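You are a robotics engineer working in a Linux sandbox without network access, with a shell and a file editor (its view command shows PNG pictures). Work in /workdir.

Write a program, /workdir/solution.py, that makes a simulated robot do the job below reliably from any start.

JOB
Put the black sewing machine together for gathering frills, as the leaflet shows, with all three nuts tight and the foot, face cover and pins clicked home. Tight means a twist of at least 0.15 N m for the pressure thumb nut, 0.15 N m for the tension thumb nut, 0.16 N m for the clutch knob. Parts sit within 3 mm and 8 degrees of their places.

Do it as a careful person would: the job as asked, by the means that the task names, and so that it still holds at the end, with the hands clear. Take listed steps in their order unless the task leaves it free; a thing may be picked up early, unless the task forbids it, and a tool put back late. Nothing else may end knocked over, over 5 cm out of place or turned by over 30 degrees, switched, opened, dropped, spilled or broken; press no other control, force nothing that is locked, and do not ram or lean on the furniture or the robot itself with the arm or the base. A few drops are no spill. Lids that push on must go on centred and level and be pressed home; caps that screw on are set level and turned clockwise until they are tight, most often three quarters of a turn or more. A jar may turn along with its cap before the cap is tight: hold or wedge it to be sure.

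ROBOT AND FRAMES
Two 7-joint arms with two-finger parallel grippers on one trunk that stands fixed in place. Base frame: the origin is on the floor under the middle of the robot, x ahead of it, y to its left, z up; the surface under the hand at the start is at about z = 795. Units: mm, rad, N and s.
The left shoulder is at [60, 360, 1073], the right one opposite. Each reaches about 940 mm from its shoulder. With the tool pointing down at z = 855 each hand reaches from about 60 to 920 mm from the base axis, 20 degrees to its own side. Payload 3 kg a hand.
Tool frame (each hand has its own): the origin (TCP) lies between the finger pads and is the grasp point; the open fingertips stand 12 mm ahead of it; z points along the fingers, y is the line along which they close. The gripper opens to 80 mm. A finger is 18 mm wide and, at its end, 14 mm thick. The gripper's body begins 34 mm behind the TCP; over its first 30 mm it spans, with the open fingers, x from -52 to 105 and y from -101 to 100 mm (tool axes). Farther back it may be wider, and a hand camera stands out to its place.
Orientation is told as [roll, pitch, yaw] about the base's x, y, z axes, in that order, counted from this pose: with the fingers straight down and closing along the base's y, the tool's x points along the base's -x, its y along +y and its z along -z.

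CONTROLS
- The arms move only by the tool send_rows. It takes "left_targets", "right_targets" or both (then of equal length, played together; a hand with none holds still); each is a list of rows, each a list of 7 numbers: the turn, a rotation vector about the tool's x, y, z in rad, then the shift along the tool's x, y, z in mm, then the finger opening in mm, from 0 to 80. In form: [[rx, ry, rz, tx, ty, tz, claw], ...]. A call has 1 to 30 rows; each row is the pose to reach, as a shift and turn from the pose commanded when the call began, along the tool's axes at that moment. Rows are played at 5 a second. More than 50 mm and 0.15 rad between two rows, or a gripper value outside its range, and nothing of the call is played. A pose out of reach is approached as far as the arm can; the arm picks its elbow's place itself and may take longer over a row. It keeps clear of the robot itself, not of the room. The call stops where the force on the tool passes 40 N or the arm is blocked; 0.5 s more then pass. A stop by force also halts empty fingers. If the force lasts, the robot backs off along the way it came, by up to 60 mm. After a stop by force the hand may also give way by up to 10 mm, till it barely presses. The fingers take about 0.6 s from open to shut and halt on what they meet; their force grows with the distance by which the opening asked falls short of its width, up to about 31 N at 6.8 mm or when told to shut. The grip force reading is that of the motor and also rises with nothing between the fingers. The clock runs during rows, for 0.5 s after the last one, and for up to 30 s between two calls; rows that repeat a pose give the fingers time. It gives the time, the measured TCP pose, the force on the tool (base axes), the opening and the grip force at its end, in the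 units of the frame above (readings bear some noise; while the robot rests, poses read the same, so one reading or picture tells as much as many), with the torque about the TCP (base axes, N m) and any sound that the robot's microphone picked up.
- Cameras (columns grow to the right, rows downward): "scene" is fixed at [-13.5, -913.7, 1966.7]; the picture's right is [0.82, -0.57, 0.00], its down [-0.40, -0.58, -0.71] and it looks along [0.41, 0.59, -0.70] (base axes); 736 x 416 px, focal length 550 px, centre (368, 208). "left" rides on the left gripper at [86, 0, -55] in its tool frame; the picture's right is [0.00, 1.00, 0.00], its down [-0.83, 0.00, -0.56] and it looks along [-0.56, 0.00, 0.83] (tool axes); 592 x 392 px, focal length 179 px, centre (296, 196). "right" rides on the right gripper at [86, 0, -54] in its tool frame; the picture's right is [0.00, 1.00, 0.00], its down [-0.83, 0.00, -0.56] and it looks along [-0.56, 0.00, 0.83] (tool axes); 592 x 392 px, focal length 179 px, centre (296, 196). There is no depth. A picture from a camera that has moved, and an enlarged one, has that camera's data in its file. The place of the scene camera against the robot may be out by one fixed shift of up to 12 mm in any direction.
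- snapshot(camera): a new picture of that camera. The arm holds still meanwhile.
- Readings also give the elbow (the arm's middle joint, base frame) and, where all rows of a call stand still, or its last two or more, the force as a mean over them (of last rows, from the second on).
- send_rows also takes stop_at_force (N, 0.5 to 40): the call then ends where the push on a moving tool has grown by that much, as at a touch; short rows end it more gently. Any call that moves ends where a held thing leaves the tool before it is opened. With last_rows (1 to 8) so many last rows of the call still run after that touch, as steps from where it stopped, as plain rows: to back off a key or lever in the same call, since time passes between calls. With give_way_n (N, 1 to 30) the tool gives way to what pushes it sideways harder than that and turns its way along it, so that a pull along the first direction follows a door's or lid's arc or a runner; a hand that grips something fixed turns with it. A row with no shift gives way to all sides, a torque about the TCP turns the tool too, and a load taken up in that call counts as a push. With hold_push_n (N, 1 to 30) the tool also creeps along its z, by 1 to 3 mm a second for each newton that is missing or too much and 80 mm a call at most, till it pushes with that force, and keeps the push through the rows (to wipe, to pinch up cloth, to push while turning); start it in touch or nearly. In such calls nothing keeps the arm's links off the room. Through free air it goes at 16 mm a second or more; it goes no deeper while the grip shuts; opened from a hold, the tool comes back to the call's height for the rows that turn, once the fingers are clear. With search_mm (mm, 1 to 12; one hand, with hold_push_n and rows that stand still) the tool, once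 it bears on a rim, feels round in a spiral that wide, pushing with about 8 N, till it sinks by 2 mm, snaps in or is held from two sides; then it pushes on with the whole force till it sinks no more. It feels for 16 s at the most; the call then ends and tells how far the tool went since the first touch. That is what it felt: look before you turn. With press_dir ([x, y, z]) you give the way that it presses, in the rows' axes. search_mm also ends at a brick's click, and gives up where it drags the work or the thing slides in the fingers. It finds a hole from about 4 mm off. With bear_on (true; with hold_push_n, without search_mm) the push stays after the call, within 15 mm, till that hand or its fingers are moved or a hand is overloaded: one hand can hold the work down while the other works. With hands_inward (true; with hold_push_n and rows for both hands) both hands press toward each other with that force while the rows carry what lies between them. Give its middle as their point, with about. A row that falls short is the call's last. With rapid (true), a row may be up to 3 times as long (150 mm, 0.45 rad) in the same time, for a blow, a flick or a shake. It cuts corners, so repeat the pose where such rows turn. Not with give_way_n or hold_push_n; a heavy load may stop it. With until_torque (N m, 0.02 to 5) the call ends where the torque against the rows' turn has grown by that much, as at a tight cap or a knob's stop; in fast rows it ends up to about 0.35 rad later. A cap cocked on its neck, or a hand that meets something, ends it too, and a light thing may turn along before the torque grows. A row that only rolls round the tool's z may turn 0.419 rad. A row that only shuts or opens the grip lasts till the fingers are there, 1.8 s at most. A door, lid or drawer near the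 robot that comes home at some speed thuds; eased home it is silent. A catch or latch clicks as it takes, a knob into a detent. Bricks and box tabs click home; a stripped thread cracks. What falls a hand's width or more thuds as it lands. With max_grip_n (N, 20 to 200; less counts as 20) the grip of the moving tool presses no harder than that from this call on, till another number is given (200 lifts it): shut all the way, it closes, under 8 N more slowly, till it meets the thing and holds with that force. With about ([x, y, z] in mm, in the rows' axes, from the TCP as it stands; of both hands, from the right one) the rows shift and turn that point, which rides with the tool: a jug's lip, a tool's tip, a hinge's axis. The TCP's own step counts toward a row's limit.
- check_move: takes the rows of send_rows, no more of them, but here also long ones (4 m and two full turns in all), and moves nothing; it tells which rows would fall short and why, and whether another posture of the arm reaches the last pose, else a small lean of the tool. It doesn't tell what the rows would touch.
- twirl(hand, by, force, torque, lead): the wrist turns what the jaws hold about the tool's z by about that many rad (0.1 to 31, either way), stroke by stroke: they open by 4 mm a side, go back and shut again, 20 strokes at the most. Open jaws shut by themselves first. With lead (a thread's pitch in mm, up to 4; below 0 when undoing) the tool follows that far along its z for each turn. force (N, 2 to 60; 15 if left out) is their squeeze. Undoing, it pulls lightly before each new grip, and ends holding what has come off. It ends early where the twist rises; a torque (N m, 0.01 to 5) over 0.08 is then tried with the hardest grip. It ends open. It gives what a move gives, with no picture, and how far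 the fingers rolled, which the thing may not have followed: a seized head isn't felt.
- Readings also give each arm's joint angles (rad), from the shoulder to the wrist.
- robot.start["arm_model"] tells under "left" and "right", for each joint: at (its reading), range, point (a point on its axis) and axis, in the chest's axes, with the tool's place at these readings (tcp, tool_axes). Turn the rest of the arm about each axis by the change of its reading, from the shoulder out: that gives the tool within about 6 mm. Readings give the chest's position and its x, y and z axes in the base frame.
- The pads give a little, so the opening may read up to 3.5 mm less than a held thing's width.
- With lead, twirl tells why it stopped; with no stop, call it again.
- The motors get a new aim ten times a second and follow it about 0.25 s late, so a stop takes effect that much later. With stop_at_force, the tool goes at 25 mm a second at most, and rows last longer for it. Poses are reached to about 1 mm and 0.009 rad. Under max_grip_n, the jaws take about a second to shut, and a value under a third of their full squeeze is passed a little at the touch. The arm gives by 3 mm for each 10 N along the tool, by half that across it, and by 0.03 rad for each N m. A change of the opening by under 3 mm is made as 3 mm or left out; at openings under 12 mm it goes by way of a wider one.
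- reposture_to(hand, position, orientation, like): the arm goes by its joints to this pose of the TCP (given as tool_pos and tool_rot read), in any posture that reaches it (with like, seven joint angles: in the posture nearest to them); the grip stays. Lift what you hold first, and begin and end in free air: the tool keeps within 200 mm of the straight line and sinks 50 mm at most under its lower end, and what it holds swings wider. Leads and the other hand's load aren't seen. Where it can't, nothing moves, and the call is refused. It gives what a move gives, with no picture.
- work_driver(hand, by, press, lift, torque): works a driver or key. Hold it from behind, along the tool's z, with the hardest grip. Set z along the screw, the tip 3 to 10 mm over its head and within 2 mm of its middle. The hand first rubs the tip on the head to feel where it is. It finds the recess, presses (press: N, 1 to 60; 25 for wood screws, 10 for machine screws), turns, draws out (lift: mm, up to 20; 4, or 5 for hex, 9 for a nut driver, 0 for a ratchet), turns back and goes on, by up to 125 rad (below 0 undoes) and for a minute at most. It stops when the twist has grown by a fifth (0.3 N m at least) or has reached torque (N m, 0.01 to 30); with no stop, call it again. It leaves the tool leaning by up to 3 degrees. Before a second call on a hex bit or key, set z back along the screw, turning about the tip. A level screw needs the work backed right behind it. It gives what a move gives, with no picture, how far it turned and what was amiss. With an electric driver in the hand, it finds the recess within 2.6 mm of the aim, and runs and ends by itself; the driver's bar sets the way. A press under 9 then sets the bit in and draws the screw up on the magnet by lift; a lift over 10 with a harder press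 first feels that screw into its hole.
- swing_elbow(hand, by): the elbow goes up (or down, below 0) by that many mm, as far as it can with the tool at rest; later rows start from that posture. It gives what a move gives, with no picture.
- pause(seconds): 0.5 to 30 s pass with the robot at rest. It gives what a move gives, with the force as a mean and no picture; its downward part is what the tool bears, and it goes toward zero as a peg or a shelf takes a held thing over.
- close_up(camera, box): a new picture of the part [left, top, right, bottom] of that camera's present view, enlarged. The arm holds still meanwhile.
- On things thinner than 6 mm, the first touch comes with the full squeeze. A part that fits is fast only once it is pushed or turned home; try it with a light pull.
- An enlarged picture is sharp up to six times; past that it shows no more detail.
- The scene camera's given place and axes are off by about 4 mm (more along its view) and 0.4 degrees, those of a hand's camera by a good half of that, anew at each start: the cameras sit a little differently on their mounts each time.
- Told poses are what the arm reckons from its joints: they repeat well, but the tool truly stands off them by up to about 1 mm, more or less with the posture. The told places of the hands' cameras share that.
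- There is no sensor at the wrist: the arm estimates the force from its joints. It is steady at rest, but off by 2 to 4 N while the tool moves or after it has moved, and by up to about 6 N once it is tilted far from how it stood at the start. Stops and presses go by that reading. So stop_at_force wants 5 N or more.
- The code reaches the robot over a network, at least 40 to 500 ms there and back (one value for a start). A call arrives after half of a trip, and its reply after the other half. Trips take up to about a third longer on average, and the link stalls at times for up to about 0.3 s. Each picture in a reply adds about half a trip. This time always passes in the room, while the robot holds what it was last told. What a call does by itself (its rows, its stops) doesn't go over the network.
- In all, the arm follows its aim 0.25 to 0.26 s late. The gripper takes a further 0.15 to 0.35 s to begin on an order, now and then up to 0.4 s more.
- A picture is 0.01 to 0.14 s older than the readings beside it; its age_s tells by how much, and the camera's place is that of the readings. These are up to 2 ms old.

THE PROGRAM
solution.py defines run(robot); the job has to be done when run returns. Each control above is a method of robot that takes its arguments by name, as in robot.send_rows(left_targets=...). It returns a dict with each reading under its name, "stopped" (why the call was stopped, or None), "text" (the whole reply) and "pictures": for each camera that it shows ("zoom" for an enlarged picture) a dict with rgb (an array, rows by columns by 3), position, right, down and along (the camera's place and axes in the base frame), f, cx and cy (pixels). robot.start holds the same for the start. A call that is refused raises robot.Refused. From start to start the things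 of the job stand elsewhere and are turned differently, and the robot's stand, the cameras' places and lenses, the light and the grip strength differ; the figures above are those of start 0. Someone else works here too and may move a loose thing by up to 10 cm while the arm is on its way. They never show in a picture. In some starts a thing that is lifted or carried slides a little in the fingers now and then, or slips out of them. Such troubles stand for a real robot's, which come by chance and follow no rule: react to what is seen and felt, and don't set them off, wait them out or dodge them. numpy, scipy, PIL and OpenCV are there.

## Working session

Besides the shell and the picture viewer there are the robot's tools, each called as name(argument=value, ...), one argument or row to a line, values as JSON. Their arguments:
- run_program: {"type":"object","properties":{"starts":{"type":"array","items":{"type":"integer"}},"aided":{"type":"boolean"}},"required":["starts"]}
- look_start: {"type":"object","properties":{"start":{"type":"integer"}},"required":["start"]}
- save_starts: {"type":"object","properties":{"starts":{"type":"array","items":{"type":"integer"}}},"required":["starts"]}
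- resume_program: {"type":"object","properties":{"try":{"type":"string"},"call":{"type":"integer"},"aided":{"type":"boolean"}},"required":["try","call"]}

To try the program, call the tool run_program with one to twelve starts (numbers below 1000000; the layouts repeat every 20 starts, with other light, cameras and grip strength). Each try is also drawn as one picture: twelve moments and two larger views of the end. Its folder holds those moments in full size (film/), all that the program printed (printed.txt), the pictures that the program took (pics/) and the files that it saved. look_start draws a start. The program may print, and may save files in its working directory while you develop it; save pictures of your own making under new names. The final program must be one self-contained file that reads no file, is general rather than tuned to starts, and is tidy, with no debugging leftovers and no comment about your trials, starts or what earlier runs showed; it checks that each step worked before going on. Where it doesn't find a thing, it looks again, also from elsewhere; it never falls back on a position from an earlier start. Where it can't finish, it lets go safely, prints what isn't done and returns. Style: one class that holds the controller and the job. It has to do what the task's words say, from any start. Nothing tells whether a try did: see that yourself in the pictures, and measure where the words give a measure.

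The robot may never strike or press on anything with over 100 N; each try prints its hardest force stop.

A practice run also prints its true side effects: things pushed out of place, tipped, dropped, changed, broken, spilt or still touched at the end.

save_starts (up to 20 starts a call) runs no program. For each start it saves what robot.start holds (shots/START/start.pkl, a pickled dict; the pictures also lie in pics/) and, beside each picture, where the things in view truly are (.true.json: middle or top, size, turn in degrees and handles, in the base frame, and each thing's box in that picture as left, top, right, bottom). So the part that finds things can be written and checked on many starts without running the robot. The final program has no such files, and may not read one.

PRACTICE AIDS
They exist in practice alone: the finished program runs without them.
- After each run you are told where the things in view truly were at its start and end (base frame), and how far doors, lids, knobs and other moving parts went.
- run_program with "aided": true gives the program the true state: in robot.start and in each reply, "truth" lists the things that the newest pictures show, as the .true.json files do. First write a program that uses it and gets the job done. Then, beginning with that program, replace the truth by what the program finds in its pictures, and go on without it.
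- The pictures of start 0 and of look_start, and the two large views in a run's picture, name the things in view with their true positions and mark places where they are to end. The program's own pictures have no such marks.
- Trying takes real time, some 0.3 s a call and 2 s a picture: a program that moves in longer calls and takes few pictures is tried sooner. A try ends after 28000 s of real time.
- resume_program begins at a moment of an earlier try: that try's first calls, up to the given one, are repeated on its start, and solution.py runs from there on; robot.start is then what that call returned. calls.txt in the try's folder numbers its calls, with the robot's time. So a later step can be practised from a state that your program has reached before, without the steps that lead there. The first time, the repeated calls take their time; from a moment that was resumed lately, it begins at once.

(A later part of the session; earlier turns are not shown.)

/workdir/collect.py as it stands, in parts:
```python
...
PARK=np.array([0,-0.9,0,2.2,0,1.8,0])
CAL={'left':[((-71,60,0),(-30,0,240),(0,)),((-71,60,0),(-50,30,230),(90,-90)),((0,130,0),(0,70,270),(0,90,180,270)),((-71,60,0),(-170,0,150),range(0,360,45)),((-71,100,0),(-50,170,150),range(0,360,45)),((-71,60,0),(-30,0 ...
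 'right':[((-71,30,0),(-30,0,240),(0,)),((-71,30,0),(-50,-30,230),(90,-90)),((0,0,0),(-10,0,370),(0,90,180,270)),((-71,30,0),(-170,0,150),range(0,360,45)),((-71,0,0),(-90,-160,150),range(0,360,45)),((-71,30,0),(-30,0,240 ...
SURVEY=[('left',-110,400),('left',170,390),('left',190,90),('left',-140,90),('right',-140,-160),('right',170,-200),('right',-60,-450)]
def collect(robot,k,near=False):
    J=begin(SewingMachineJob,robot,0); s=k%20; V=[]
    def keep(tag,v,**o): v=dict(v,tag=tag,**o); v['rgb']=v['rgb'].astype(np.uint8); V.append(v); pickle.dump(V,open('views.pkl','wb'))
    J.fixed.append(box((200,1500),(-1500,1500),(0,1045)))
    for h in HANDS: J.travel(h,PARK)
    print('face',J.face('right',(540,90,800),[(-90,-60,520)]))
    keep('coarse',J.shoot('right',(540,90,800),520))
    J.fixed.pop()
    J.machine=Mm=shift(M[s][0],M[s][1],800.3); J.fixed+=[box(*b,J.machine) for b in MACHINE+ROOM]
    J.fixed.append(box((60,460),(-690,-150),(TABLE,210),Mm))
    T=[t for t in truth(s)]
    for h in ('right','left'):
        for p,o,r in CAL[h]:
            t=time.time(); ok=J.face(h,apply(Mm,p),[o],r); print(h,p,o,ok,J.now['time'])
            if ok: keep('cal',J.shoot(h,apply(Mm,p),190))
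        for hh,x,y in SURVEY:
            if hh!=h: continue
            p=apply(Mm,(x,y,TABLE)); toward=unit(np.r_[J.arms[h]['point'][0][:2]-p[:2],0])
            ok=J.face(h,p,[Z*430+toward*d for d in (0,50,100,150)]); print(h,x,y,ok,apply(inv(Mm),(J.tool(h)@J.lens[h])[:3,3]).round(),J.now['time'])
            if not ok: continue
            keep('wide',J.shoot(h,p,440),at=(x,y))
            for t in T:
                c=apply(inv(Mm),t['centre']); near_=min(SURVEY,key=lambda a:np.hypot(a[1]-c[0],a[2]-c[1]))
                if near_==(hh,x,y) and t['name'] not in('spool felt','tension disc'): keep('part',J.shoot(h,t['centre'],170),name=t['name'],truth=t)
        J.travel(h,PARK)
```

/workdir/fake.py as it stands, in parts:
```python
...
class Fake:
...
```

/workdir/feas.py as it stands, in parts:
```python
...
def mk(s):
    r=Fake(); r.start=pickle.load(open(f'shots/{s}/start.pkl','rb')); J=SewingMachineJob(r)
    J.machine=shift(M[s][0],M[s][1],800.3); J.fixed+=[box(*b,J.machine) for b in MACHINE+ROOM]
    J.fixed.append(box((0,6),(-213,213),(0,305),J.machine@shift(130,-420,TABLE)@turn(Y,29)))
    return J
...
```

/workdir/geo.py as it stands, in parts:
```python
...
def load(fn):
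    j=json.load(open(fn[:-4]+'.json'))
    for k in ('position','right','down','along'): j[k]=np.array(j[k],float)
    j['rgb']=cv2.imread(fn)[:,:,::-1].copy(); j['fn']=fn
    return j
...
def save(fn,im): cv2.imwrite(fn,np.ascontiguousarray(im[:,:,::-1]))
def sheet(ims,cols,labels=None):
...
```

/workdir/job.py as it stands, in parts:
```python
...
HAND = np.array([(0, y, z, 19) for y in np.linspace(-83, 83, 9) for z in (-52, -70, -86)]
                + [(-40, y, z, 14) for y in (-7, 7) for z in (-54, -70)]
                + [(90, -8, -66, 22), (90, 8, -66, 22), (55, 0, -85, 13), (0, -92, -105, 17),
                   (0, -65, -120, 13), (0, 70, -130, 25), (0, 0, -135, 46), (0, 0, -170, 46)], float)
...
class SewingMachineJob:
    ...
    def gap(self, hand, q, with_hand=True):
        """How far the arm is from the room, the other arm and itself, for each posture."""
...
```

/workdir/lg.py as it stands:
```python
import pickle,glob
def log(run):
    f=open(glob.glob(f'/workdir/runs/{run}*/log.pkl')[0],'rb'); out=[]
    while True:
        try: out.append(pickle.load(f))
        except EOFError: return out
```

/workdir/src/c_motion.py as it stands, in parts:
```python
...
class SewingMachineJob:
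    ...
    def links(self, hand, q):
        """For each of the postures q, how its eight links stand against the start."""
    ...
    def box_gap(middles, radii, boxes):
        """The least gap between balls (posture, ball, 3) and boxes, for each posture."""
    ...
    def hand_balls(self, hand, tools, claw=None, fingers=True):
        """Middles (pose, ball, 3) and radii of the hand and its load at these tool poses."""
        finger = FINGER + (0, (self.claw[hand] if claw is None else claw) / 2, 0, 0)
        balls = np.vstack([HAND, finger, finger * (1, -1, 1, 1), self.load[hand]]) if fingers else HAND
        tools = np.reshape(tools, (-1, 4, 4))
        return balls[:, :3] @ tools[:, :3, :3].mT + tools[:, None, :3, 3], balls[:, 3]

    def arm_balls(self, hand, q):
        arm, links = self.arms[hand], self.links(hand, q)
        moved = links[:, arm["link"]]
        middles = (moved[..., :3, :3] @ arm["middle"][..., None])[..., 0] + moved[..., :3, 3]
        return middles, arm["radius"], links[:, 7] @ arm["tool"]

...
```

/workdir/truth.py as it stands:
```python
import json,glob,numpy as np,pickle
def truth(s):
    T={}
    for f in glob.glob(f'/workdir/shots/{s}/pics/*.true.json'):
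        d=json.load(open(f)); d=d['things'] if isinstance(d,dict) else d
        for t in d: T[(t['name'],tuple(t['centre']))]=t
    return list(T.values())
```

```bash
cd /tmp/w; time PYTHONPATH=$PYTHONPATH:/workdir python - <<'E'
from collect import *
from fake import Fake
for k in (0,8,7,3): print('==',k); collect(Fake(k),k)
E
```

```text
== 0
face True
right (-71, 30, 0) (-30, 0, 240) True 11.4
right (-71, 30, 0) (-50, -30, 230) False 11.4
right (0, 0, 0) (-10, 0, 370) True 13.1
right (-71, 30, 0) (-170, 0, 150) True 17.5
right (-71, 0, 0) (-90, -160, 150) True 22.4
right (-71, 30, 0) (-30, 0, 240) False 22.4
right -140 -160 True [-140. -160.  370.] 28.0
right 170 -200 True [ 170. -200.  370.] 32.2
right -60 -450 True [ -60. -450.  370.] 36.4
left (-71, 60, 0) (-30, 0, 240) True 44.1
left (-71, 60, 0) (-50, 30, 230) True 51.3
left (0, 130, 0) (0, 70, 270) True 55.3
left (-71, 60, 0) (-170, 0, 150) True 62.4
left (-71, 100, 0) (-50, 170, 150) True 69.9
left (-71, 60, 0) (-30, 0, 240) False 69.9
left -110 400 True [-110.  400.  370.] 72.5
left 170 390 True [170. 390. 370.] 75.4
left 190 90 True [190.  90. 370.] 81.3
left -140 90 True [-140.   90.  370.] 86.3
== 8
face True
right (-71, 30, 0) (-30, 0, 240) False 6.6
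right (-71, 30, 0) (-50, -30, 230) False 6.6
right (0, 0, 0) (-10, 0, 370) True 12.8
right (-71, 30, 0) (-170, 0, 150) True 20.5
right (-71, 0, 0) (-90, -160, 150) True 30.5
right (-71, 30, 0) (-30, 0, 240) False 30.5
right -140 -160 True [-140. -160.  370.] 36.2
right 170 -200 True [ 170. -200.  370.] 38.2
right -60 -450 True [ -60. -450.  370.] 40.8
left (-71, 60, 0) (-30, 0, 240) True 52.1
left (-71, 60, 0) (-50, 30, 230) True 61.0
left (0, 130, 0) (0, 70, 270) True 62.9
left (-71, 60, 0) (-170, 0, 150) True 70.5
left (-71, 100, 0) (-50, 170, 150) True 77.7
left (-71, 60, 0) (-30, 0, 240) False 77.7
left -110 400 True [-110.  400.  370.] 80.1
left 170 390 True [170. 390. 370.] 83.2
left 190 90 True [190.  90. 370.] 89.4
left -140 90 True [-140.   90.  370.] 91.7
== 7
face True
right (-71, 30, 0) (-30, 0, 240) True 11.9
right (-71, 30, 0) (-50, -30, 230) False 11.9
right (0, 0, 0) (-10, 0, 370) True 19.2
right (-71, 30, 0) (-170, 0, 150) True 25.1
right (-71, 0, 0) (-90, -160, 150) True 32.4
right (-71, 30, 0) (-30, 0, 240) False 32.4
right -140 -160 True [-140. -160.  370.] 39.0
right 170 -200 True [ 170. -200.  370.] 41.7
right -60 -450 True [ -60. -450.  370.] 46.3
left (-71, 60, 0) (-30, 0, 240) True 55.5
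left (-71, 60, 0) (-50, 30, 230) True 62.7
left (0, 130, 0) (0, 70, 270) True 64.5
left (-71, 60, 0) (-170, 0, 150) True 71.6
left (-71, 100, 0) (-50, 170, 150) True 79.0
left (-71, 60, 0) (-30, 0, 240) False 79.0
left -110 400 True [-110.  400.  370.] 81.8
left 170 390 True [170. 390. 370.] 84.7
left 190 90 True [190.  90. 370.] 90.4
left -140 90 True [-140.   90.  370.] 96.3
== 3
face True
right (-71, 30, 0) (-30, 0, 240) True 12.3
right (-71, 30, 0) (-50, -30, 230) False 12.3
right (0, 0, 0) (-10, 0, 370) True 20.2
right (-71, 30, 0) (-170, 0, 150) True 26.0
right (-71, 0, 0) (-90, -160, 150) True 33.7
right (-71, 30, 0) (-30, 0, 240) False 33.7
right -140 -160 True [-140. -160.  370.] 39.6
right 170 -200 True [ 170. -200.  370.] 42.2
right -60 -450 True [ -60. -450.  370.] 44.9
left (-71, 60, 0) (-30, 0, 240) True 54.3
left (-71, 60, 0) (-50, 30, 230) True 61.9
left (0, 130, 0) (0, 70, 270) True 63.7
left (-71, 60, 0) (-170, 0, 150) True 70.7
left (-71, 100, 0) (-50, 170, 150) True 77.1
left (-71, 60, 0) (-30, 0, 240) False 77.1
left -110 400 True [-110.  400.  370.] 79.8
left 170 390 True [170. 390. 370.] 82.7
left 190 90 True [190.  90. 370.] 85.4
left -140 90 True [-140.   90.  370.] 87.9
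real	0m8.610s
user	0m7.638s
sys	0m0.769s
```

```bash
cd /workdir; sed -i 's/((-71,30,0),(-50,-30,230),(90,-90))/((-71,30,0),(-90,-30,270),(90,-90))/; s/((-71,30,0),(-30,0,240),(180,135,225))/((-71,30,0),(-130,0,270),(180,135,225))/; s/((-71,60,0),(-30,0,240),(180,135,225))/((-71,60,0),(-130,0,270),(180,135,225))/' collect.py; sed -i "s/print(h,p,o,ok,J.now\['time'\])/print(int(ok),end=' ')/; s/print(h,x,y,ok,apply(inv(Mm),(J.tool(h)@J.lens\[h\])\[:3,3\]).round(),J.now\['time'\])/print(int(ok),end=' ')/" collect.py
```

```text
(no output)
```

run_program(
  starts=[100,101,102,103,107,108,109,111],
)

```text
start 100: the program ran to its end; ended at 108 s after 73 calls; force stops 0; side effects: none; picture: runs/017_start100/film.png
truly, at the start (base frame, mm): bobbin case middle [321.0, 368.0, 745.0], turned 137.0 degrees; bobbin cover plate middle [397.0, 456.0, 747.0], turned 64.0 degrees; tension disc middle [572.0, 473.0, 758.0], turned -58.0 degrees; tension disc middle [601.0, 426.0, 758.0], turned -58.0 degrees; spoked hand wheel middle [459.0, -256.0, 754.0], turned -177.0 degrees; clutch washer middle [630.0, 379.0, 758.0], turned -58.0 degrees; spool felt middle [623.0, 504.0, 758.0], turned -58.0 degrees; cotton reel middle [633.0, -201.0, 761.0], turned -52.0 degrees; spool felt middle [652.0, 458.0, 758.0], turned -58.0 degrees; cotton reel middle [783.0, -57.0, 761.0], turned 154.0 degrees; gathering foot middle [351.0, 225.0, 756.0], turned -128.0 degrees; face cover middle [443.0, 362.0, 751.0], turned -9.0 degrees; pressure thumb nut middle [564.0, -192.0, 748.0], turned 31.0 degrees; tension thumb nut middle [340.0, -86.0, 746.0], turned -176.0 degrees; clutch knob middle [422.0, -389.0, 749.0], turned -22.0 degrees; spool pin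 middle [676.0, 420.0, 782.0], turned -58.0 degrees
truly, at the end (base frame, mm): bobbin case middle [321.0, 368.0, 745.0], turned 137.0 degrees; wound bobbin middle [806.0, 244.0, 746.0], turned -155.0 degrees; bobbin cover plate middle [397.0, 456.0, 747.0], turned 64.0 degrees; long spring middle [678.0, 174.0, 749.0], turned 141.0 degrees; tension disc middle [572.0, 473.0, 758.0], turned -58.0 degrees; tension disc middle [601.0, 426.0, 758.0], turned -58.0 degrees; short spring middle [575.0, -246.0, 746.0], turned 179.0 degrees; spoked hand wheel middle [459.0, -256.0, 754.0], turned -177.0 degrees; clutch washer middle [630.0, 379.0, 758.0], turned -58.0 degrees; spool felt middle [623.0, 504.0, 758.0], turned -58.0 degrees; cotton reel middle [633.0, -201.0, 761.0], turned -52.0 degrees; spool felt middle [652.0, 458.0, 758.0], turned -58.0 degrees; cotton reel middle [783.0, -57.0, 761.0], turned 154.0 degrees; gathering foot middle [351.0, 225.0, 756.0], turned -128.0 degrees; face cover middle [443.0, 362.0, 751.0], turned -9.0 degrees; pressure thumb nut middle [564.0, -192.0, 748.0], turned 31.0 degrees
face True
1 1 1 1 1 1 1 1 1 1 1 1 1 1 1 1 1 1 1

start 101: the program ran to its end; ended at 122 s after 83 calls; force stops 0; side effects: none; picture: runs/017_start101/film.png
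truly, at the start (base frame, mm): bobbin case middle [651.0, 410.0, 745.0], turned 163.0 degrees; wound bobbin middle [532.0, 616.0, 746.0], turned 83.0 degrees; bobbin cover plate middle [421.0, 395.0, 747.0], turned 164.0 degrees; long spring middle [350.0, 384.0, 749.0], turned -145.0 degrees; tension disc middle [520.0, 510.0, 758.0], turned -90.0 degrees; tension disc middle [520.0, 455.0, 758.0], turned -90.0 degrees; short spring middle [367.0, -128.0, 746.0], turned -159.0 degrees; spoked hand wheel middle [341.0, -241.0, 754.0], turned -98.0 degrees; clutch washer middle [520.0, 400.0, 758.0], turned -90.0 degrees; spool felt middle [580.0, 510.0, 758.0], turned -90.0 degrees; cotton reel middle [462.0, -141.0, 761.0], turned 115.0 degrees; spool felt middle [580.0, 455.0, 758.0], turned -90.0 degrees; cotton reel middle [468.0, -386.0, 761.0], turned 90.0 degrees; gathering foot middle [292.0, 235.0, 756.0], turned -109.0 degrees; face cover middle [354.0, 523.0, 751.0], turned 124.0 degrees; pressure thumb nut middle [340.0, 116.0, 748.0], turned 26.0 degrees
truly, at the end (base frame, mm): bobbin case middle [651.0, 410.0, 745.0], turned 163.0 degrees; wound bobbin middle [532.0, 616.0, 746.0], turned 83.0 degrees; bobbin cover plate middle [421.0, 395.0, 747.0], turned 164.0 degrees; long spring middle [350.0, 384.0, 749.0], turned -145.0 degrees; tension disc middle [520.0, 510.0, 758.0], turned -90.0 degrees; tension disc middle [520.0, 455.0, 758.0], turned -90.0 degrees; short spring middle [367.0, -128.0, 746.0], turned -159.0 degrees; spoked hand wheel middle [341.0, -241.0, 754.0], turned -98.0 degrees; clutch washer middle [520.0, 400.0, 758.0], turned -90.0 degrees; spool felt middle [580.0, 510.0, 758.0], turned -90.0 degrees; cotton reel middle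 [462.0, -141.0, 761.0], turned 115.0 degrees; spool felt middle [580.0, 455.0, 758.0], turned -90.0 degrees; cotton reel middle [468.0, -386.0, 761.0], turned 90.0 degrees; gathering foot middle [292.0, 235.0, 756.0], turned -109.0 degrees; face cover middle [354.0, 523.0, 751.0], turned 124.0 degrees; pressure thumb nut middle [340.0, 116.0, 748.0], turned 26.0 degrees
face True
1 1 1 1 1 1 1 1 1 1 1 1 1 1 1 1 1 1 1

start 102: the program ran to its end; ended at 108 s after 72 calls; force stops 0; side effects: none; picture: runs/017_start102/film.png
truly, at the start (base frame, mm): bobbin case middle [389.0, 562.0, 745.0], turned 135.0 degrees; wound bobbin middle [449.0, 673.0, 746.0], turned -177.0 degrees; bobbin cover plate middle [367.0, 436.0, 747.0], turned -67.0 degrees; long spring middle [492.0, -101.0, 749.0], turned 47.0 degrees; tension disc middle [625.0, 559.0, 758.0], turned -57.0 degrees; tension disc middle [655.0, 513.0, 758.0], turned -57.0 degrees; short spring middle [437.0, -98.0, 746.0], turned -66.0 degrees; spoked hand wheel middle [580.0, -342.0, 754.0], turned 145.0 degrees; clutch washer middle [685.0, 467.0, 758.0], turned -57.0 degrees; spool felt middle [675.0, 592.0, 758.0], turned -57.0 degrees; cotton reel middle [345.0, 24.0, 761.0], turned 85.0 degrees; spool felt middle [705.0, 545.0, 758.0], turned -57.0 degrees; cotton reel middle [663.0, -85.0, 761.0], turned 96.0 degrees; gathering foot middle [363.0, 367.0, 756.0], turned -86.0 degrees; face cover middle [473.0, 497.0, 751.0], turned -77.0 degrees; pressure thumb nut middle [299.0, 311.0, 748.0], turned 10.0 degrees
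truly, at the end (base frame, mm): bobbin case middle [389.0, 562.0, 745.0], turned 135.0 degrees; wound bobbin middle [449.0, 673.0, 746.0], turned -177.0 degrees; bobbin cover plate middle [367.0, 436.0, 747.0], turned -67.0 degrees; long spring middle [492.0, -101.0, 749.0], turned 47.0 degrees; tension disc middle [625.0, 559.0, 758.0], turned -57.0 degrees; tension disc middle [655.0, 513.0, 758.0], turned -57.0 degrees; short spring middle [437.0, -98.0, 746.0], turned -66.0 degrees; spoked hand wheel middle [580.0, -342.0, 754.0], turned 145.0 degrees; clutch washer middle [685.0, 467.0, 758.0], turned -57.0 degrees; spool felt middle [675.0, 592.0, 758.0], turned -57.0 degrees; cotton reel middle [345.0, 24.0, 761.0], turned 85.0 degrees; spool felt middle [705.0, 545.0, 758.0], turned -57.0 degrees; cotton reel middle [663.0, -85.0, 761.0], turned 96.0 degrees; gathering foot middle [363.0, 367.0, 756.0], turned -86.0 degrees; face cover middle [473.0, 497.0, 751.0], turned -77.0 degrees; pressure thumb nut middle [299.0, 311.0, 748.0], turned 10.0 degrees
face True
1 1 1 1 1 1 1 1 1 1 1 1 1 1 1 1 1 1 1

start 103: the program ran to its end; ended at 120 s after 72 calls; force stops 0; side effects: none; picture: runs/017_start103/film.png
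truly, at the start (base frame, mm): bobbin case middle [640.0, 398.0, 745.0], turned 59.0 degrees; wound bobbin middle [789.0, 7.0, 746.0], turned 90.0 degrees; bobbin cover plate middle [491.0, 225.0, 747.0], turned 97.0 degrees; long spring middle [446.0, -93.0, 749.0], turned -61.0 degrees; tension disc middle [758.0, 330.0, 758.0], turned -106.0 degrees; tension disc middle [743.0, 277.0, 758.0], turned -106.0 degrees; short spring middle [520.0, -325.0, 746.0], turned 92.0 degrees; spoked hand wheel middle [514.0, -523.0, 754.0], turned -104.0 degrees; clutch washer middle [727.0, 224.0, 758.0], turned -106.0 degrees; spool felt middle [816.0, 313.0, 758.0], turned -106.0 degrees; cotton reel middle [826.0, -105.0, 761.0], turned -154.0 degrees; spool felt middle [800.0, 260.0, 758.0], turned -106.0 degrees; cotton reel middle [666.0, -501.0, 761.0], turned -28.0 degrees; gathering foot middle [461.0, 41.0, 756.0], turned -118.0 degrees; face cover middle [562.0, 398.0, 751.0], turned 81.0 degrees; pressure thumb nut middle [463.0, 150.0, 748.0], turned 141.0 degrees
truly, at the end (base frame, mm): bobbin case middle [640.0, 398.0, 745.0], turned 59.0 degrees; wound bobbin middle [789.0, 7.0, 746.0], turned 90.0 degrees; bobbin cover plate middle [491.0, 225.0, 747.0], turned 97.0 degrees; long spring middle [446.0, -93.0, 749.0], turned -61.0 degrees; tension disc middle [758.0, 330.0, 758.0], turned -106.0 degrees; tension disc middle [743.0, 277.0, 758.0], turned -106.0 degrees; short spring middle [520.0, -325.0, 746.0], turned 92.0 degrees; spoked hand wheel middle [514.0, -523.0, 754.0], turned -104.0 degrees; clutch washer middle [727.0, 224.0, 758.0], turned -106.0 degrees; spool felt middle [816.0, 313.0, 758.0], turned -106.0 degrees; cotton reel middle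 [826.0, -105.0, 761.0], turned -154.0 degrees; spool felt middle [800.0, 260.0, 758.0], turned -106.0 degrees; cotton reel middle [666.0, -501.0, 761.0], turned -28.0 degrees; gathering foot middle [461.0, 41.0, 756.0], turned -118.0 degrees; face cover middle [562.0, 398.0, 751.0], turned 81.0 degrees; pressure thumb nut middle [463.0, 150.0, 748.0], turned 141.0 degrees
face True
1 1 1 1 1 1 1 1 1 1 1 1 1 1 1 1 1 1 1

start 107: the program ran to its end; ended at 119 s after 72 calls; force stops 0; side effects: none; picture: runs/017_start107/film.png
truly, at the start (base frame, mm): bobbin case middle [463.0, 203.0, 745.0], turned 49.0 degrees; wound bobbin middle [743.0, 189.0, 746.0], turned 135.0 degrees; bobbin cover plate middle [364.0, 153.0, 747.0], turned -109.0 degrees; long spring middle [381.0, -128.0, 749.0], turned 36.0 degrees; tension disc middle [570.0, 257.0, 758.0], turned -98.0 degrees; tension disc middle [562.0, 203.0, 758.0], turned -98.0 degrees; short spring middle [323.0, 20.0, 746.0], turned 164.0 degrees; spoked hand wheel middle [406.0, -522.0, 754.0], turned -173.0 degrees; clutch washer middle [554.0, 149.0, 758.0], turned -98.0 degrees; spool felt middle [629.0, 249.0, 758.0], turned -98.0 degrees; cotton reel middle [592.0, -392.0, 761.0], turned 32.0 degrees; spool felt middle [621.0, 195.0, 758.0], turned -98.0 degrees; cotton reel middle [769.0, -203.0, 761.0], turned 30.0 degrees; gathering foot middle [369.0, 72.0, 756.0], turned -76.0 degrees; face cover middle [473.0, 382.0, 751.0], turned -80.0 degrees; pressure thumb nut middle [395.0, -74.0, 748.0], turned -31.0 degrees
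truly, at the end (base frame, mm): bobbin case middle [463.0, 203.0, 745.0], turned 49.0 degrees; wound bobbin middle [743.0, 189.0, 746.0], turned 135.0 degrees; bobbin cover plate middle [364.0, 153.0, 747.0], turned -109.0 degrees; long spring middle [381.0, -128.0, 749.0], turned 36.0 degrees; tension disc middle [570.0, 257.0, 758.0], turned -98.0 degrees; tension disc middle [562.0, 203.0, 758.0], turned -98.0 degrees; short spring middle [323.0, 20.0, 746.0], turned 164.0 degrees; spoked hand wheel middle [406.0, -522.0, 754.0], turned -173.0 degrees; clutch washer middle [554.0, 149.0, 758.0], turned -98.0 degrees; spool felt middle [629.0, 249.0, 758.0], turned -98.0 degrees; cotton reel middle [592.0, -392.0, 761.0], turned 32.0 degrees; spool felt middle [621.0, 195.0, 758.0], turned -98.0 degrees; cotton reel middle [769.0, -203.0, 761.0], turned 30.0 degrees; gathering foot middle [369.0, 72.0, 756.0], turned -76.0 degrees; face cover middle [473.0, 382.0, 751.0], turned -80.0 degrees; pressure thumb nut middle [395.0, -74.0, 748.0], turned -31.0 degrees
face True
1 1 1 1 1 1 1 1 1 1 1 1 1 1 1 1 1 1 1

start 108: the program crashed; ended at 69 s after 41 calls; force stops 1, the hardest at 40 N; side effects: none; picture: runs/017_start108/film.png
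truly, at the start (base frame, mm): bobbin case middle [288.0, 748.0, 745.0], turned -75.0 degrees; wound bobbin middle [382.0, 844.0, 746.0], turned 137.0 degrees; bobbin cover plate middle [333.0, 658.0, 747.0], turned -93.0 degrees; long spring middle [268.0, 578.0, 749.0], turned -116.0 degrees; tension disc middle [626.0, 669.0, 758.0], turned -75.0 degrees; tension disc middle [640.0, 616.0, 758.0], turned -75.0 degrees; short spring middle [298.0, 176.0, 746.0], turned 17.0 degrees; spoked hand wheel middle [372.0, -8.0, 754.0], turned -24.0 degrees; clutch washer middle [654.0, 563.0, 758.0], turned -75.0 degrees; spool felt middle [684.0, 684.0, 758.0], turned -75.0 degrees; cotton reel middle [552.0, 25.0, 761.0], turned 17.0 degrees; spool felt middle [698.0, 631.0, 758.0], turned -75.0 degrees; cotton reel middle [482.0, 127.0, 761.0], turned -124.0 degrees; gathering foot middle [317.0, 554.0, 756.0], turned -116.0 degrees; face cover middle [429.0, 763.0, 751.0], turned -5.0 degrees; pressure thumb nut middle [565.0, 200.0, 748.0], turned 80.0 degrees
truly, at the end (base frame, mm): bobbin case middle [288.0, 748.0, 745.0], turned -75.0 degrees; wound bobbin middle [382.0, 844.0, 746.0], turned 137.0 degrees; bobbin cover plate middle [333.0, 658.0, 747.0], turned -93.0 degrees; long spring middle [268.0, 578.0, 749.0], turned -116.0 degrees; tension disc middle [626.0, 669.0, 758.0], turned -75.0 degrees; tension disc middle [640.0, 616.0, 758.0], turned -75.0 degrees; short spring middle [298.0, 176.0, 746.0], turned 17.0 degrees; spoked hand wheel middle [372.0, -8.0, 754.0], turned -24.0 degrees; clutch washer middle [654.0, 563.0, 758.0], turned -75.0 degrees; spool felt middle [684.0, 684.0, 758.0], turned -75.0 degrees; cotton reel middle [552.0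, 25.0, 761.0], turned 17.0 degrees; spool felt middle [698.0, 631.0, 758.0], turned -75.0 degrees; cotton reel middle [482.0, 127.0, 761.0], turned -124.0 degrees; gathering foot middle [317.0, 554.0, 756.0], turned -116.0 degrees; face cover middle [429.0, 763.0, 751.0], turned -5.0 degrees; pressure thumb nut middle [565.0, 200.0, 748.0], turned 80.0 degrees
face True
0 1 1 1 1 0 1 1 1 1 Traceback (most recent call last):
  File "<frozen runpy>", line 203, in _run_module_as_main
  File "<frozen runpy>", line 88, in _run_code
  File "solution.py", line 4, in run
    collect(robot,int(os.getcwd().split('start')[-1]))
    ~~~~~~~^^^^^^^^^^^^^^^^^^^^^^^^^^^^^^^^^^^^^^^^^^^
  File "/workdir/collect.py", line 22, in collect
    t=time.time(); ok=J.face(h,apply(Mm,p),[o],r); print(int(ok),end=' ')
                      ~~~~~~^^^^^^^^^^^^^^^^^^^^^
  File "/workdir/job.py", line 407, in face
    self.travel(hand, q)
    ~~~~~~~~~~~^^^^^^^^^
  File "/workdir/job.py", line 364, in travel
    raise Trouble(f"the {hand} arm was stopped on its way")
job.Trouble: the left arm was stopped on its way

start 109: the program ran to its end; ended at 107 s after 69 calls; force stops 0; side effects: none; picture: runs/017_start109/film.png
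truly, at the start (base frame, mm): bobbin case middle [376.0, 264.0, 745.0], turned -99.0 degrees; wound bobbin middle [728.0, 71.0, 746.0], turned 159.0 degrees; bobbin cover plate middle [236.0, 24.0, 747.0], turned -53.0 degrees; long spring middle [309.0, -224.0, 749.0], turned 147.0 degrees; tension disc middle [525.0, 393.0, 758.0], turned -102.0 degrees; tension disc middle [514.0, 340.0, 758.0], turned -102.0 degrees; short spring middle [304.0, 110.0, 746.0], turned -13.0 degrees; spoked hand wheel middle [350.0, -505.0, 754.0], turned -163.0 degrees; clutch washer middle [502.0, 286.0, 758.0], turned -102.0 degrees; spool felt middle [584.0, 381.0, 758.0], turned -102.0 degrees; cotton reel middle [344.0, -304.0, 761.0], turned 128.0 degrees; spool felt middle [572.0, 327.0, 758.0], turned -102.0 degrees; cotton reel middle [487.0, -319.0, 761.0], turned 170.0 degrees; gathering foot middle [261.0, 153.0, 756.0], turned -114.0 degrees; face cover middle [365.0, 490.0, 751.0], turned -168.0 degrees; pressure thumb nut middle [250.0, -59.0, 748.0], turned 129.0 degrees
truly, at the end (base frame, mm): bobbin case middle [376.0, 264.0, 745.0], turned -99.0 degrees; bobbin cover plate middle [236.0, 24.0, 747.0], turned -53.0 degrees; long spring middle [309.0, -224.0, 749.0], turned 147.0 degrees; tension disc middle [525.0, 393.0, 758.0], turned -102.0 degrees; tension disc middle [514.0, 340.0, 758.0], turned -102.0 degrees; short spring middle [304.0, 110.0, 746.0], turned -13.0 degrees; spoked hand wheel middle [350.0, -505.0, 754.0], turned -163.0 degrees; clutch washer middle [502.0, 286.0, 758.0], turned -102.0 degrees; spool felt middle [584.0, 381.0, 758.0], turned -102.0 degrees; cotton reel middle [344.0, -304.0, 761.0], turned 128.0 degrees; spool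 felt middle [572.0, 327.0, 758.0], turned -102.0 degrees; cotton reel middle [487.0, -319.0, 761.0], turned 170.0 degrees; gathering foot middle [261.0, 153.0, 756.0], turned -114.0 degrees; face cover middle [365.0, 490.0, 751.0], turned -168.0 degrees; pressure thumb nut middle [250.0, -59.0, 748.0], turned 129.0 degrees; tension thumb nut middle [650.0, -163.0, 746.0], turned 57.0 degrees
face True
1 1 1 1 1 1 1 1 1 1 1 1 1 1 1 1 1 1 1

start 111: the program ran to its end; ended at 130 s after 73 calls; force stops 0; side effects: none; picture: runs/017_start111/film.png
truly, at the start (base frame, mm): bobbin case middle [331.0, 327.0, 745.0], turned 118.0 degrees; wound bobbin middle [484.0, 628.0, 746.0], turned 82.0 degrees; bobbin cover plate middle [383.0, 484.0, 747.0], turned -36.0 degrees; long spring middle [324.0, 26.0, 749.0], turned -17.0 degrees; tension disc middle [634.0, 638.0, 758.0], turned -96.0 degrees; tension disc middle [629.0, 583.0, 758.0], turned -96.0 degrees; short spring middle [465.0, 538.0, 746.0], turned -75.0 degrees; spoked hand wheel middle [473.0, -133.0, 754.0], turned -15.0 degrees; clutch washer middle [623.0, 528.0, 758.0], turned -96.0 degrees; spool felt middle [694.0, 632.0, 758.0], turned -96.0 degrees; cotton reel middle [605.0, -148.0, 761.0], turned 1.0 degrees; spool felt middle [689.0, 577.0, 758.0], turned -96.0 degrees; cotton reel middle [534.0, 9.0, 761.0], turned 108.0 degrees; gathering foot middle [389.0, 332.0, 756.0], turned -87.0 degrees; face cover middle [464.0, 712.0, 751.0], turned -6.0 degrees; pressure thumb nut middle [432.0, 621.0, 748.0], turned 163.0 degrees
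truly, at the end (base frame, mm): bobbin case middle [331.0, 327.0, 745.0], turned 118.0 degrees; wound bobbin middle [484.0, 628.0, 746.0], turned 82.0 degrees; bobbin cover plate middle [383.0, 484.0, 747.0], turned -36.0 degrees; long spring middle [324.0, 26.0, 749.0], turned -17.0 degrees; tension disc middle [634.0, 638.0, 758.0], turned -96.0 degrees; tension disc middle [629.0, 583.0, 758.0], turned -96.0 degrees; short spring middle [465.0, 538.0, 746.0], turned -75.0 degrees; spoked hand wheel middle [473.0, -133.0, 754.0], turned -15.0 degrees; clutch washer middle [623.0, 528.0, 758.0], turned -96.0 degrees; spool felt middle [694.0, 632.0, 758.0], turned -96.0 degrees; cotton reel middle [605.0, -148.0, 761.0], turned 1.0 degrees; spool felt middle [689.0, 577.0, 758.0], turned -96.0 degrees; cotton reel middle [534.0, 9.0, 761.0], turned 108.0 degrees; gathering foot middle [389.0, 332.0, 756.0], turned -87.0 degrees; face cover middle [464.0, 712.0, 751.0], turned -6.0 degrees; pressure thumb nut middle [432.0, 621.0, 748.0], turned 163.0 degrees
face True
1 1 1 1 1 1 1 1 1 1 1 1 1 1 1 1 1 1 1
```

```bash
cd /workdir; grep -a -A3 STOP runs/017_start108/printed.txt; python - <<'E'
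from lg import *
from feas import *
from geo import *
L=log('017_start108')
for n,name,kw,r in L[-3:]: print(n,name,np.round(kw.get('like'),2),r['left_joint angles'],r['left_tool_pos'],r['left_ft_force'],r['right_joint angles'],r['stopped'],[l for l in r['text'].split('\n') if 'lean' in l])
J=mk(8); J.now=L[-1][3]
a=np.array(L[-2][3]['left_joint angles']); b=np.array(L[-1][2]['like']); c=np.array(L[-1][3]['left_joint angles'])
print(J.gap('left',np.linspace(a,b,10)),J.gap('left',c))
print(J.links('left',np.linspace(a,b,6))[:,7].dot(J.arms['left']['tool'])[:,:3,3])
from PIL import Image
im=Image.open('runs/017_start108/film.png'); im=im.crop((0,im.size[1]*0.4,im.size[0],im.size[1])); im.save('v/b.png')
import glob
ims=[]
for f in sorted(glob.glob('runs/017*/views.pkl'))[:4]:
    V=pickle.load(open(f,'rb')); ims+=[v['rgb'] for v in V if v['tag']=='coarse']+[v['rgb'] for v in V if v['tag']=='wide'][:7][::3][:2]
save('v/a.png',sheet(ims,3))
E
```

```text
39 reposture_to [-0.55 -0.57  0.04  2.75 -1.03  0.25 -0.53] [-0.525, -0.574, 0.014, 2.747, -1.058, 0.269, -0.51] [467.7, 559.2, 1119.3] [0.2, -0.6, -0.2] [0.002, -0.901, -0.003, 2.201, 0.002, 1.798, -0.002] None []
40 reposture_to [-0.63 -0.35  0.1   2.76  0.42  0.81  0.27] [-0.599, -0.353, 0.072, 2.765, 0.403, 0.808, 0.29] [388.5, 516.4, 957.0] [1.4, 2.7, -0.6] [0.002, -0.901, -0.003, 2.201, 0.002, 1.798, -0.002] None []
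41 reposture_to [-0.64 -0.31  0.11  2.77  0.68  0.91  0.41] [-0.609, -0.333, 0.082, 2.77, 0.571, 0.859, 0.365] [389.9, 495.9, 949.4] [-8.3, -0.8, 8.6] [0.002, -0.901, -0.003, 2.201, 0.002, 1.798, -0.002] stopped (left hand): the force on the tool passed its limit at 40 N (the readings are from after the stop); the commanded pose is now the measured one []
[43.6  43.4  43.24 43.13 43.06 43.03 43.04 42.97 40.63 38.26] [43.03]
[[388.34 516.08 957.05]
 [388.15 509.48 954.02]
 [388.39 502.77 951.39]
 [389.06 496.   949.19]
 [390.16 489.22 947.41]
 [391.7  482.47 946.06]]
```

View /workdir/v/b.png

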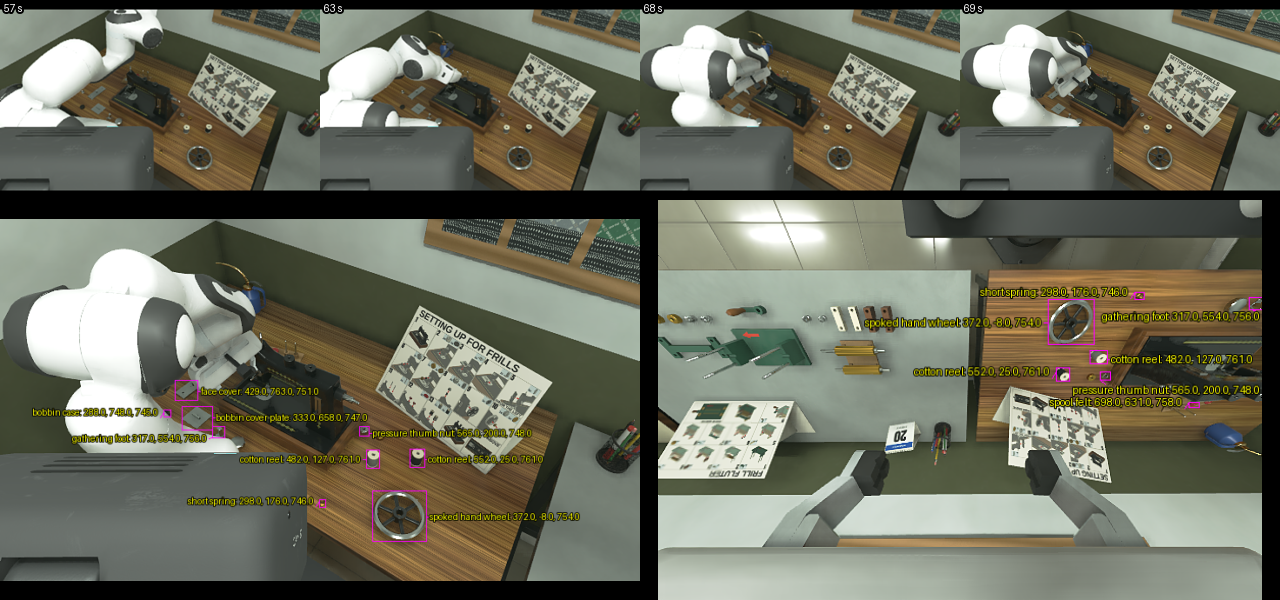

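View /workdir/v/a.png

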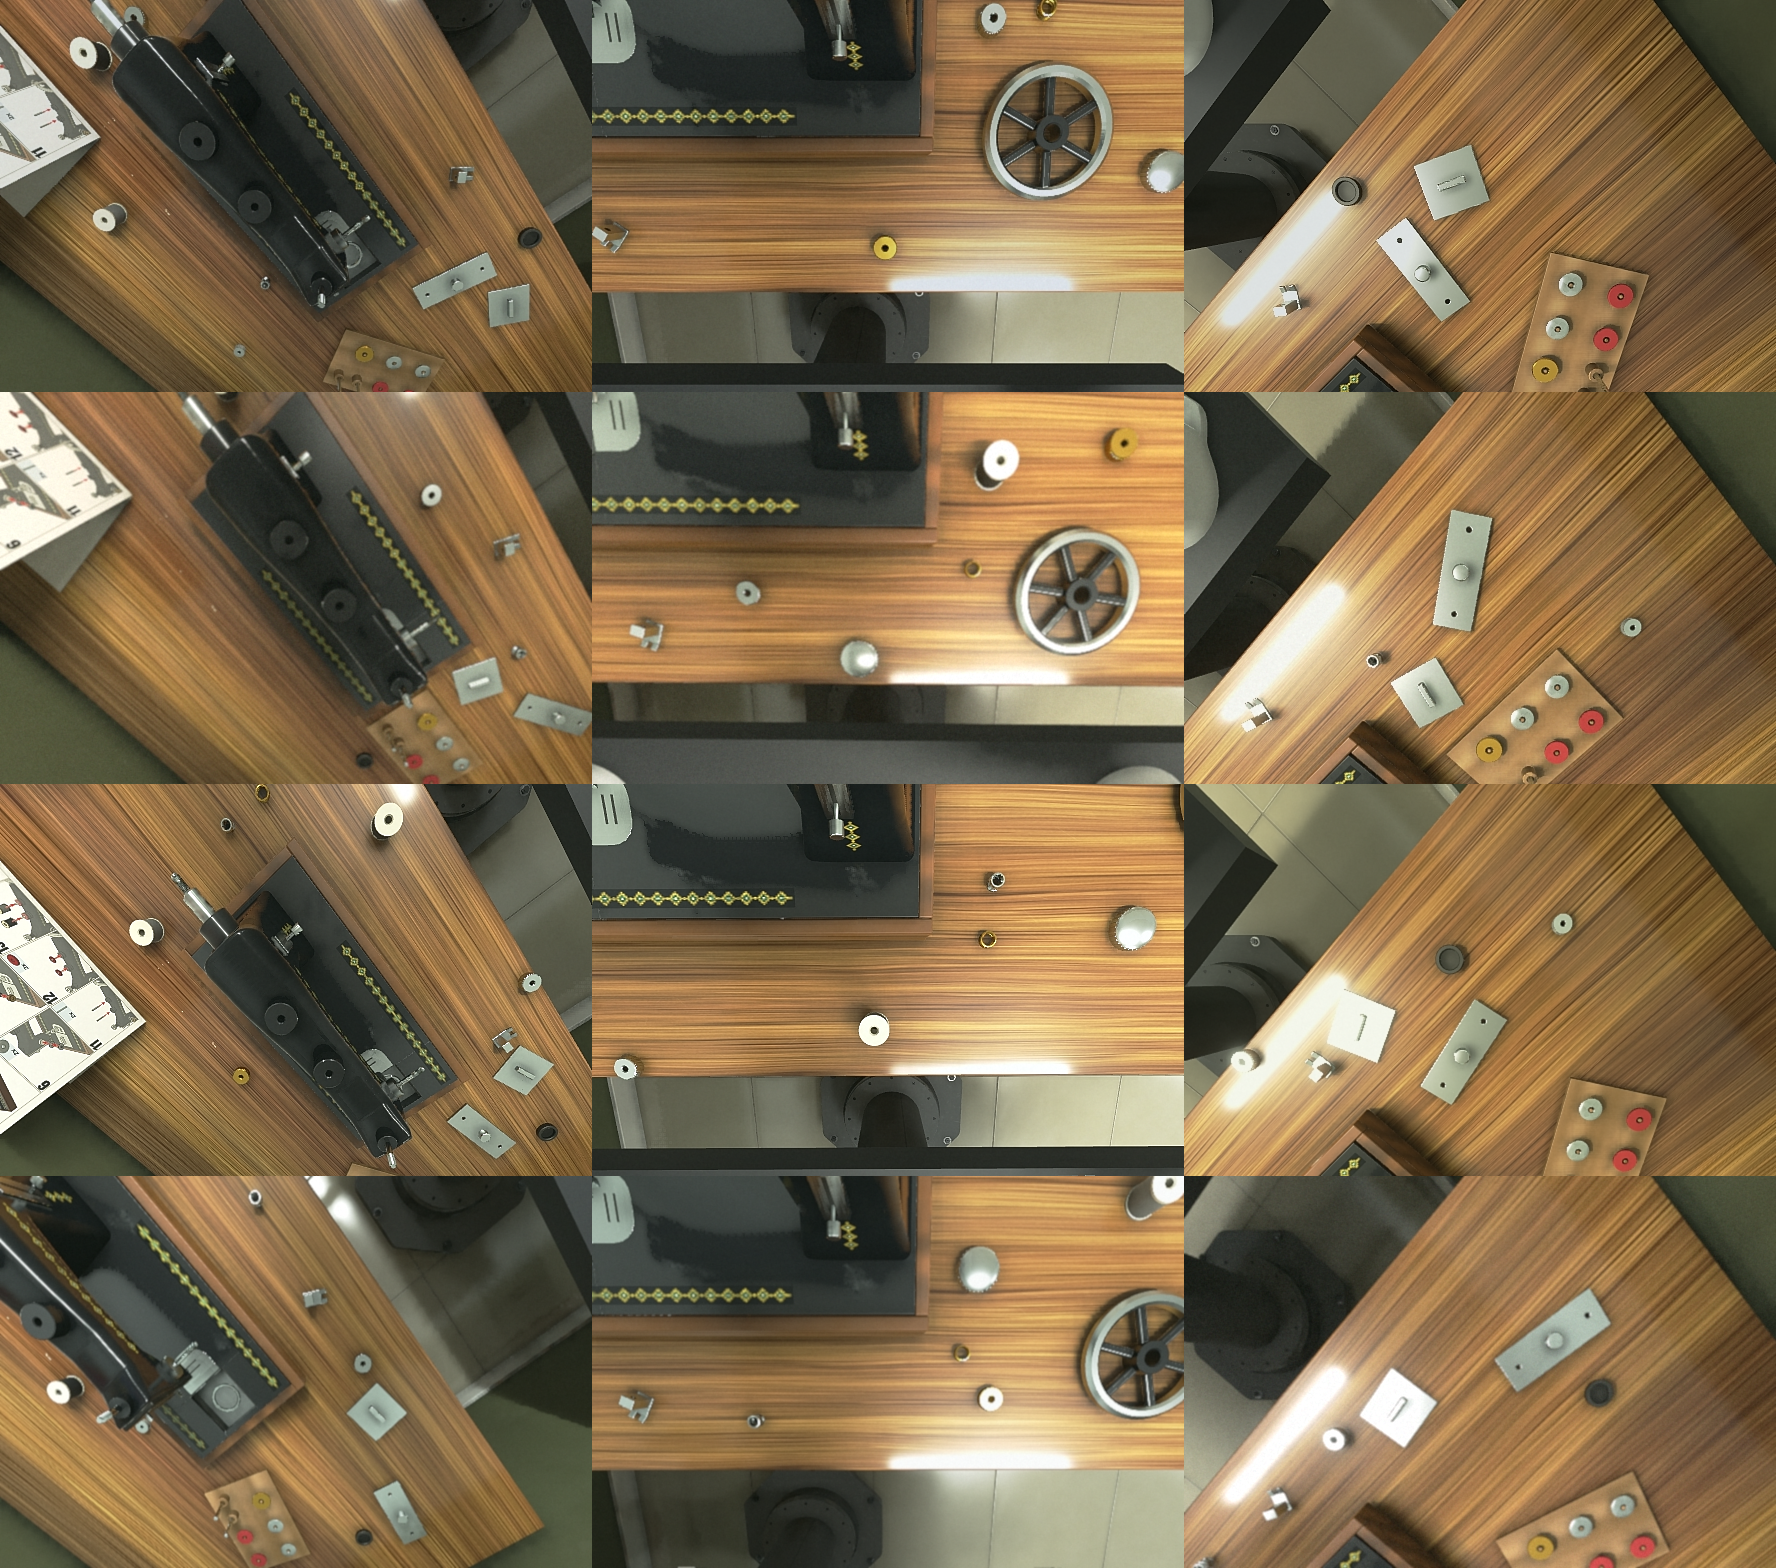

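```bash
cd /workdir; python - <<'E'
from lg import *
from feas import *
L=log('017_start108')
J=mk(8); J.now=L[-1][3]
q=np.array(L[-1][3]['left_joint angles'])
arm,rad,t=J.arm_balls('left',q); b,br=J.hand_balls('left',t); print(t[0]); print(L[-1][3]['left_moment'], L[-1][3]['text'][-400:])
for k,o in enumerate(J.fixed): print(k,J.box_gap(b,br,[o]).round(),end='; ')
print()
link=J.arms['left']['link']
d=np.linalg.norm(b[0][:,None]-arm[0][None],axis=2)-br[:,None]-rad[None]
for j in range(len(rad)): i=d[:-12,j].argmin(); print(link[j],arm[0,j].round(),rad[j],d[i,j].round(),HAND[i], 'arm-arm',(np.linalg.norm(arm[0,link>=5]-arm[0,j],axis=1)-rad[link>=5]-rad[j]).min().round())
E
python - <<'E'
from PIL import Image
import glob
im=Image.open(sorted(glob.glob('/workdir/runs/017_start108/film/*'))[-1]); print(im.size); im.crop((0,20,400,320)).resize((1200,900),Image.BICUBIC).save('/workdir/v/b.png')
E
```

```text
[[ -0.28  -0.95   0.14 389.81]
 [ -0.91   0.21  -0.36 495.63]
 [  0.32  -0.23  -0.92 949.78]
 [  0.     0.     0.     1.  ]]
[0.2, -1.23, 0.03] ngles: [0.002, -0.901, -0.003, 2.201, 0.002, 1.798, -0.002]
right_elbow: [-137.0, -360.9, 1333.9]
chest position: [-0.0, -0.1, 1073.0]
chest axes: [[1.0, 0.0, -0.0001], [0.0, 1.0, -0.0001], [0.0001, 0.0001, 1.0]]
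stops so far: 1, the hardest at 40 N
stopped (left hand): the force on the tool passed its limit at 40 N (the readings are from after the stop); the commanded pose is now the measured one
0 [250.]; 1 [595.]; 2 [617.]; 3 [137.]; 4 [136.]; 5 [43.]; 6 [106.]; 7 [53.]; 8 [52.]; 9 [77.]; 10 [131.]; 11 [207.]; 12 [222.]; 13 [267.]; 14 [186.]; 15 [471.]; 16 [397.]; 17 [426.]; 18 [431.]; 
0 [ 60. 360. 983.] 70 210.0 [  0.  83. -52.  19.] arm-arm 216.0
0 [ 60. 360. 903.] 70 219.0 [  0.  83. -52.  19.] arm-arm 264.0
0 [ 60. 360. 823.] 70 248.0 [  0.  83. -52.  19.] arm-arm 322.0
2 [  94.  311. 1073.] 62 203.0 [ 90.   8. -66.  22.] arm-arm 188.0
2 [  25.  409. 1073.] 62 230.0 [   0.   70. -130.   25.] arm-arm 198.0
2 [  34.  342. 1162.] 60 269.0 [ 90.   8. -66.  22.] arm-arm 192.0
2 [  13.  328. 1237.] 60 324.0 [ 90.   8. -66.  22.] arm-arm 187.0
2 [  -8.  313. 1312.] 60 385.0 [ 90.   8. -66.  22.] arm-arm 204.0
3 [  71.  292. 1397.] 60 386.0 [   0.    0. -170.   46.] arm-arm 158.0
3 [  43.  340. 1398.] 60 381.0 [   0.    0. -170.   46.] arm-arm 165.0
3 [  15.  387. 1400.] 60 382.0 [   0.    0. -170.   46.] arm-arm 183.0
4 [ 116.  382. 1426.] 58 338.0 [   0.    0. -170.   46.] arm-arm 108.0
4 [ 155.  406. 1372.] 58 268.0 [   0.    0. -170.   46.] arm-arm 45.0
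4 [ 190.  429. 1323.] 58 203.0 [   0.    0. -170.   46.] arm-arm -5.0
5 [ 275.  411. 1304.] 36 180.0 [   0.    0. -170.   46.] arm-arm -72.0
5 [ 303.  428. 1266.] 36 133.0 [   0.    0. -170.   46.] arm-arm -72.0
5 [ 330.  446. 1228.] 36 87.0 [   0.    0. -170.   46.] arm-arm -72.0
5 [ 308.  503. 1159.] 50 -1.0 [   0.    0. -170.   46.] arm-arm -100.0
5 [ 339.  482. 1172.] 50 7.0 [   0.    0. -170.   46.] arm-arm -100.0
5 [ 367.  464. 1184.] 50 25.0 [   0.    0. -170.   46.] arm-arm -100.0
6 [ 361.  570. 1139.] 47 -58.0 [   0.    0. -170.   46.] arm-arm -94.0
6 [ 356.  583. 1171.] 47 -23.0 [   0.    0. -170.   46.] arm-arm -94.0
(640, 400)
```

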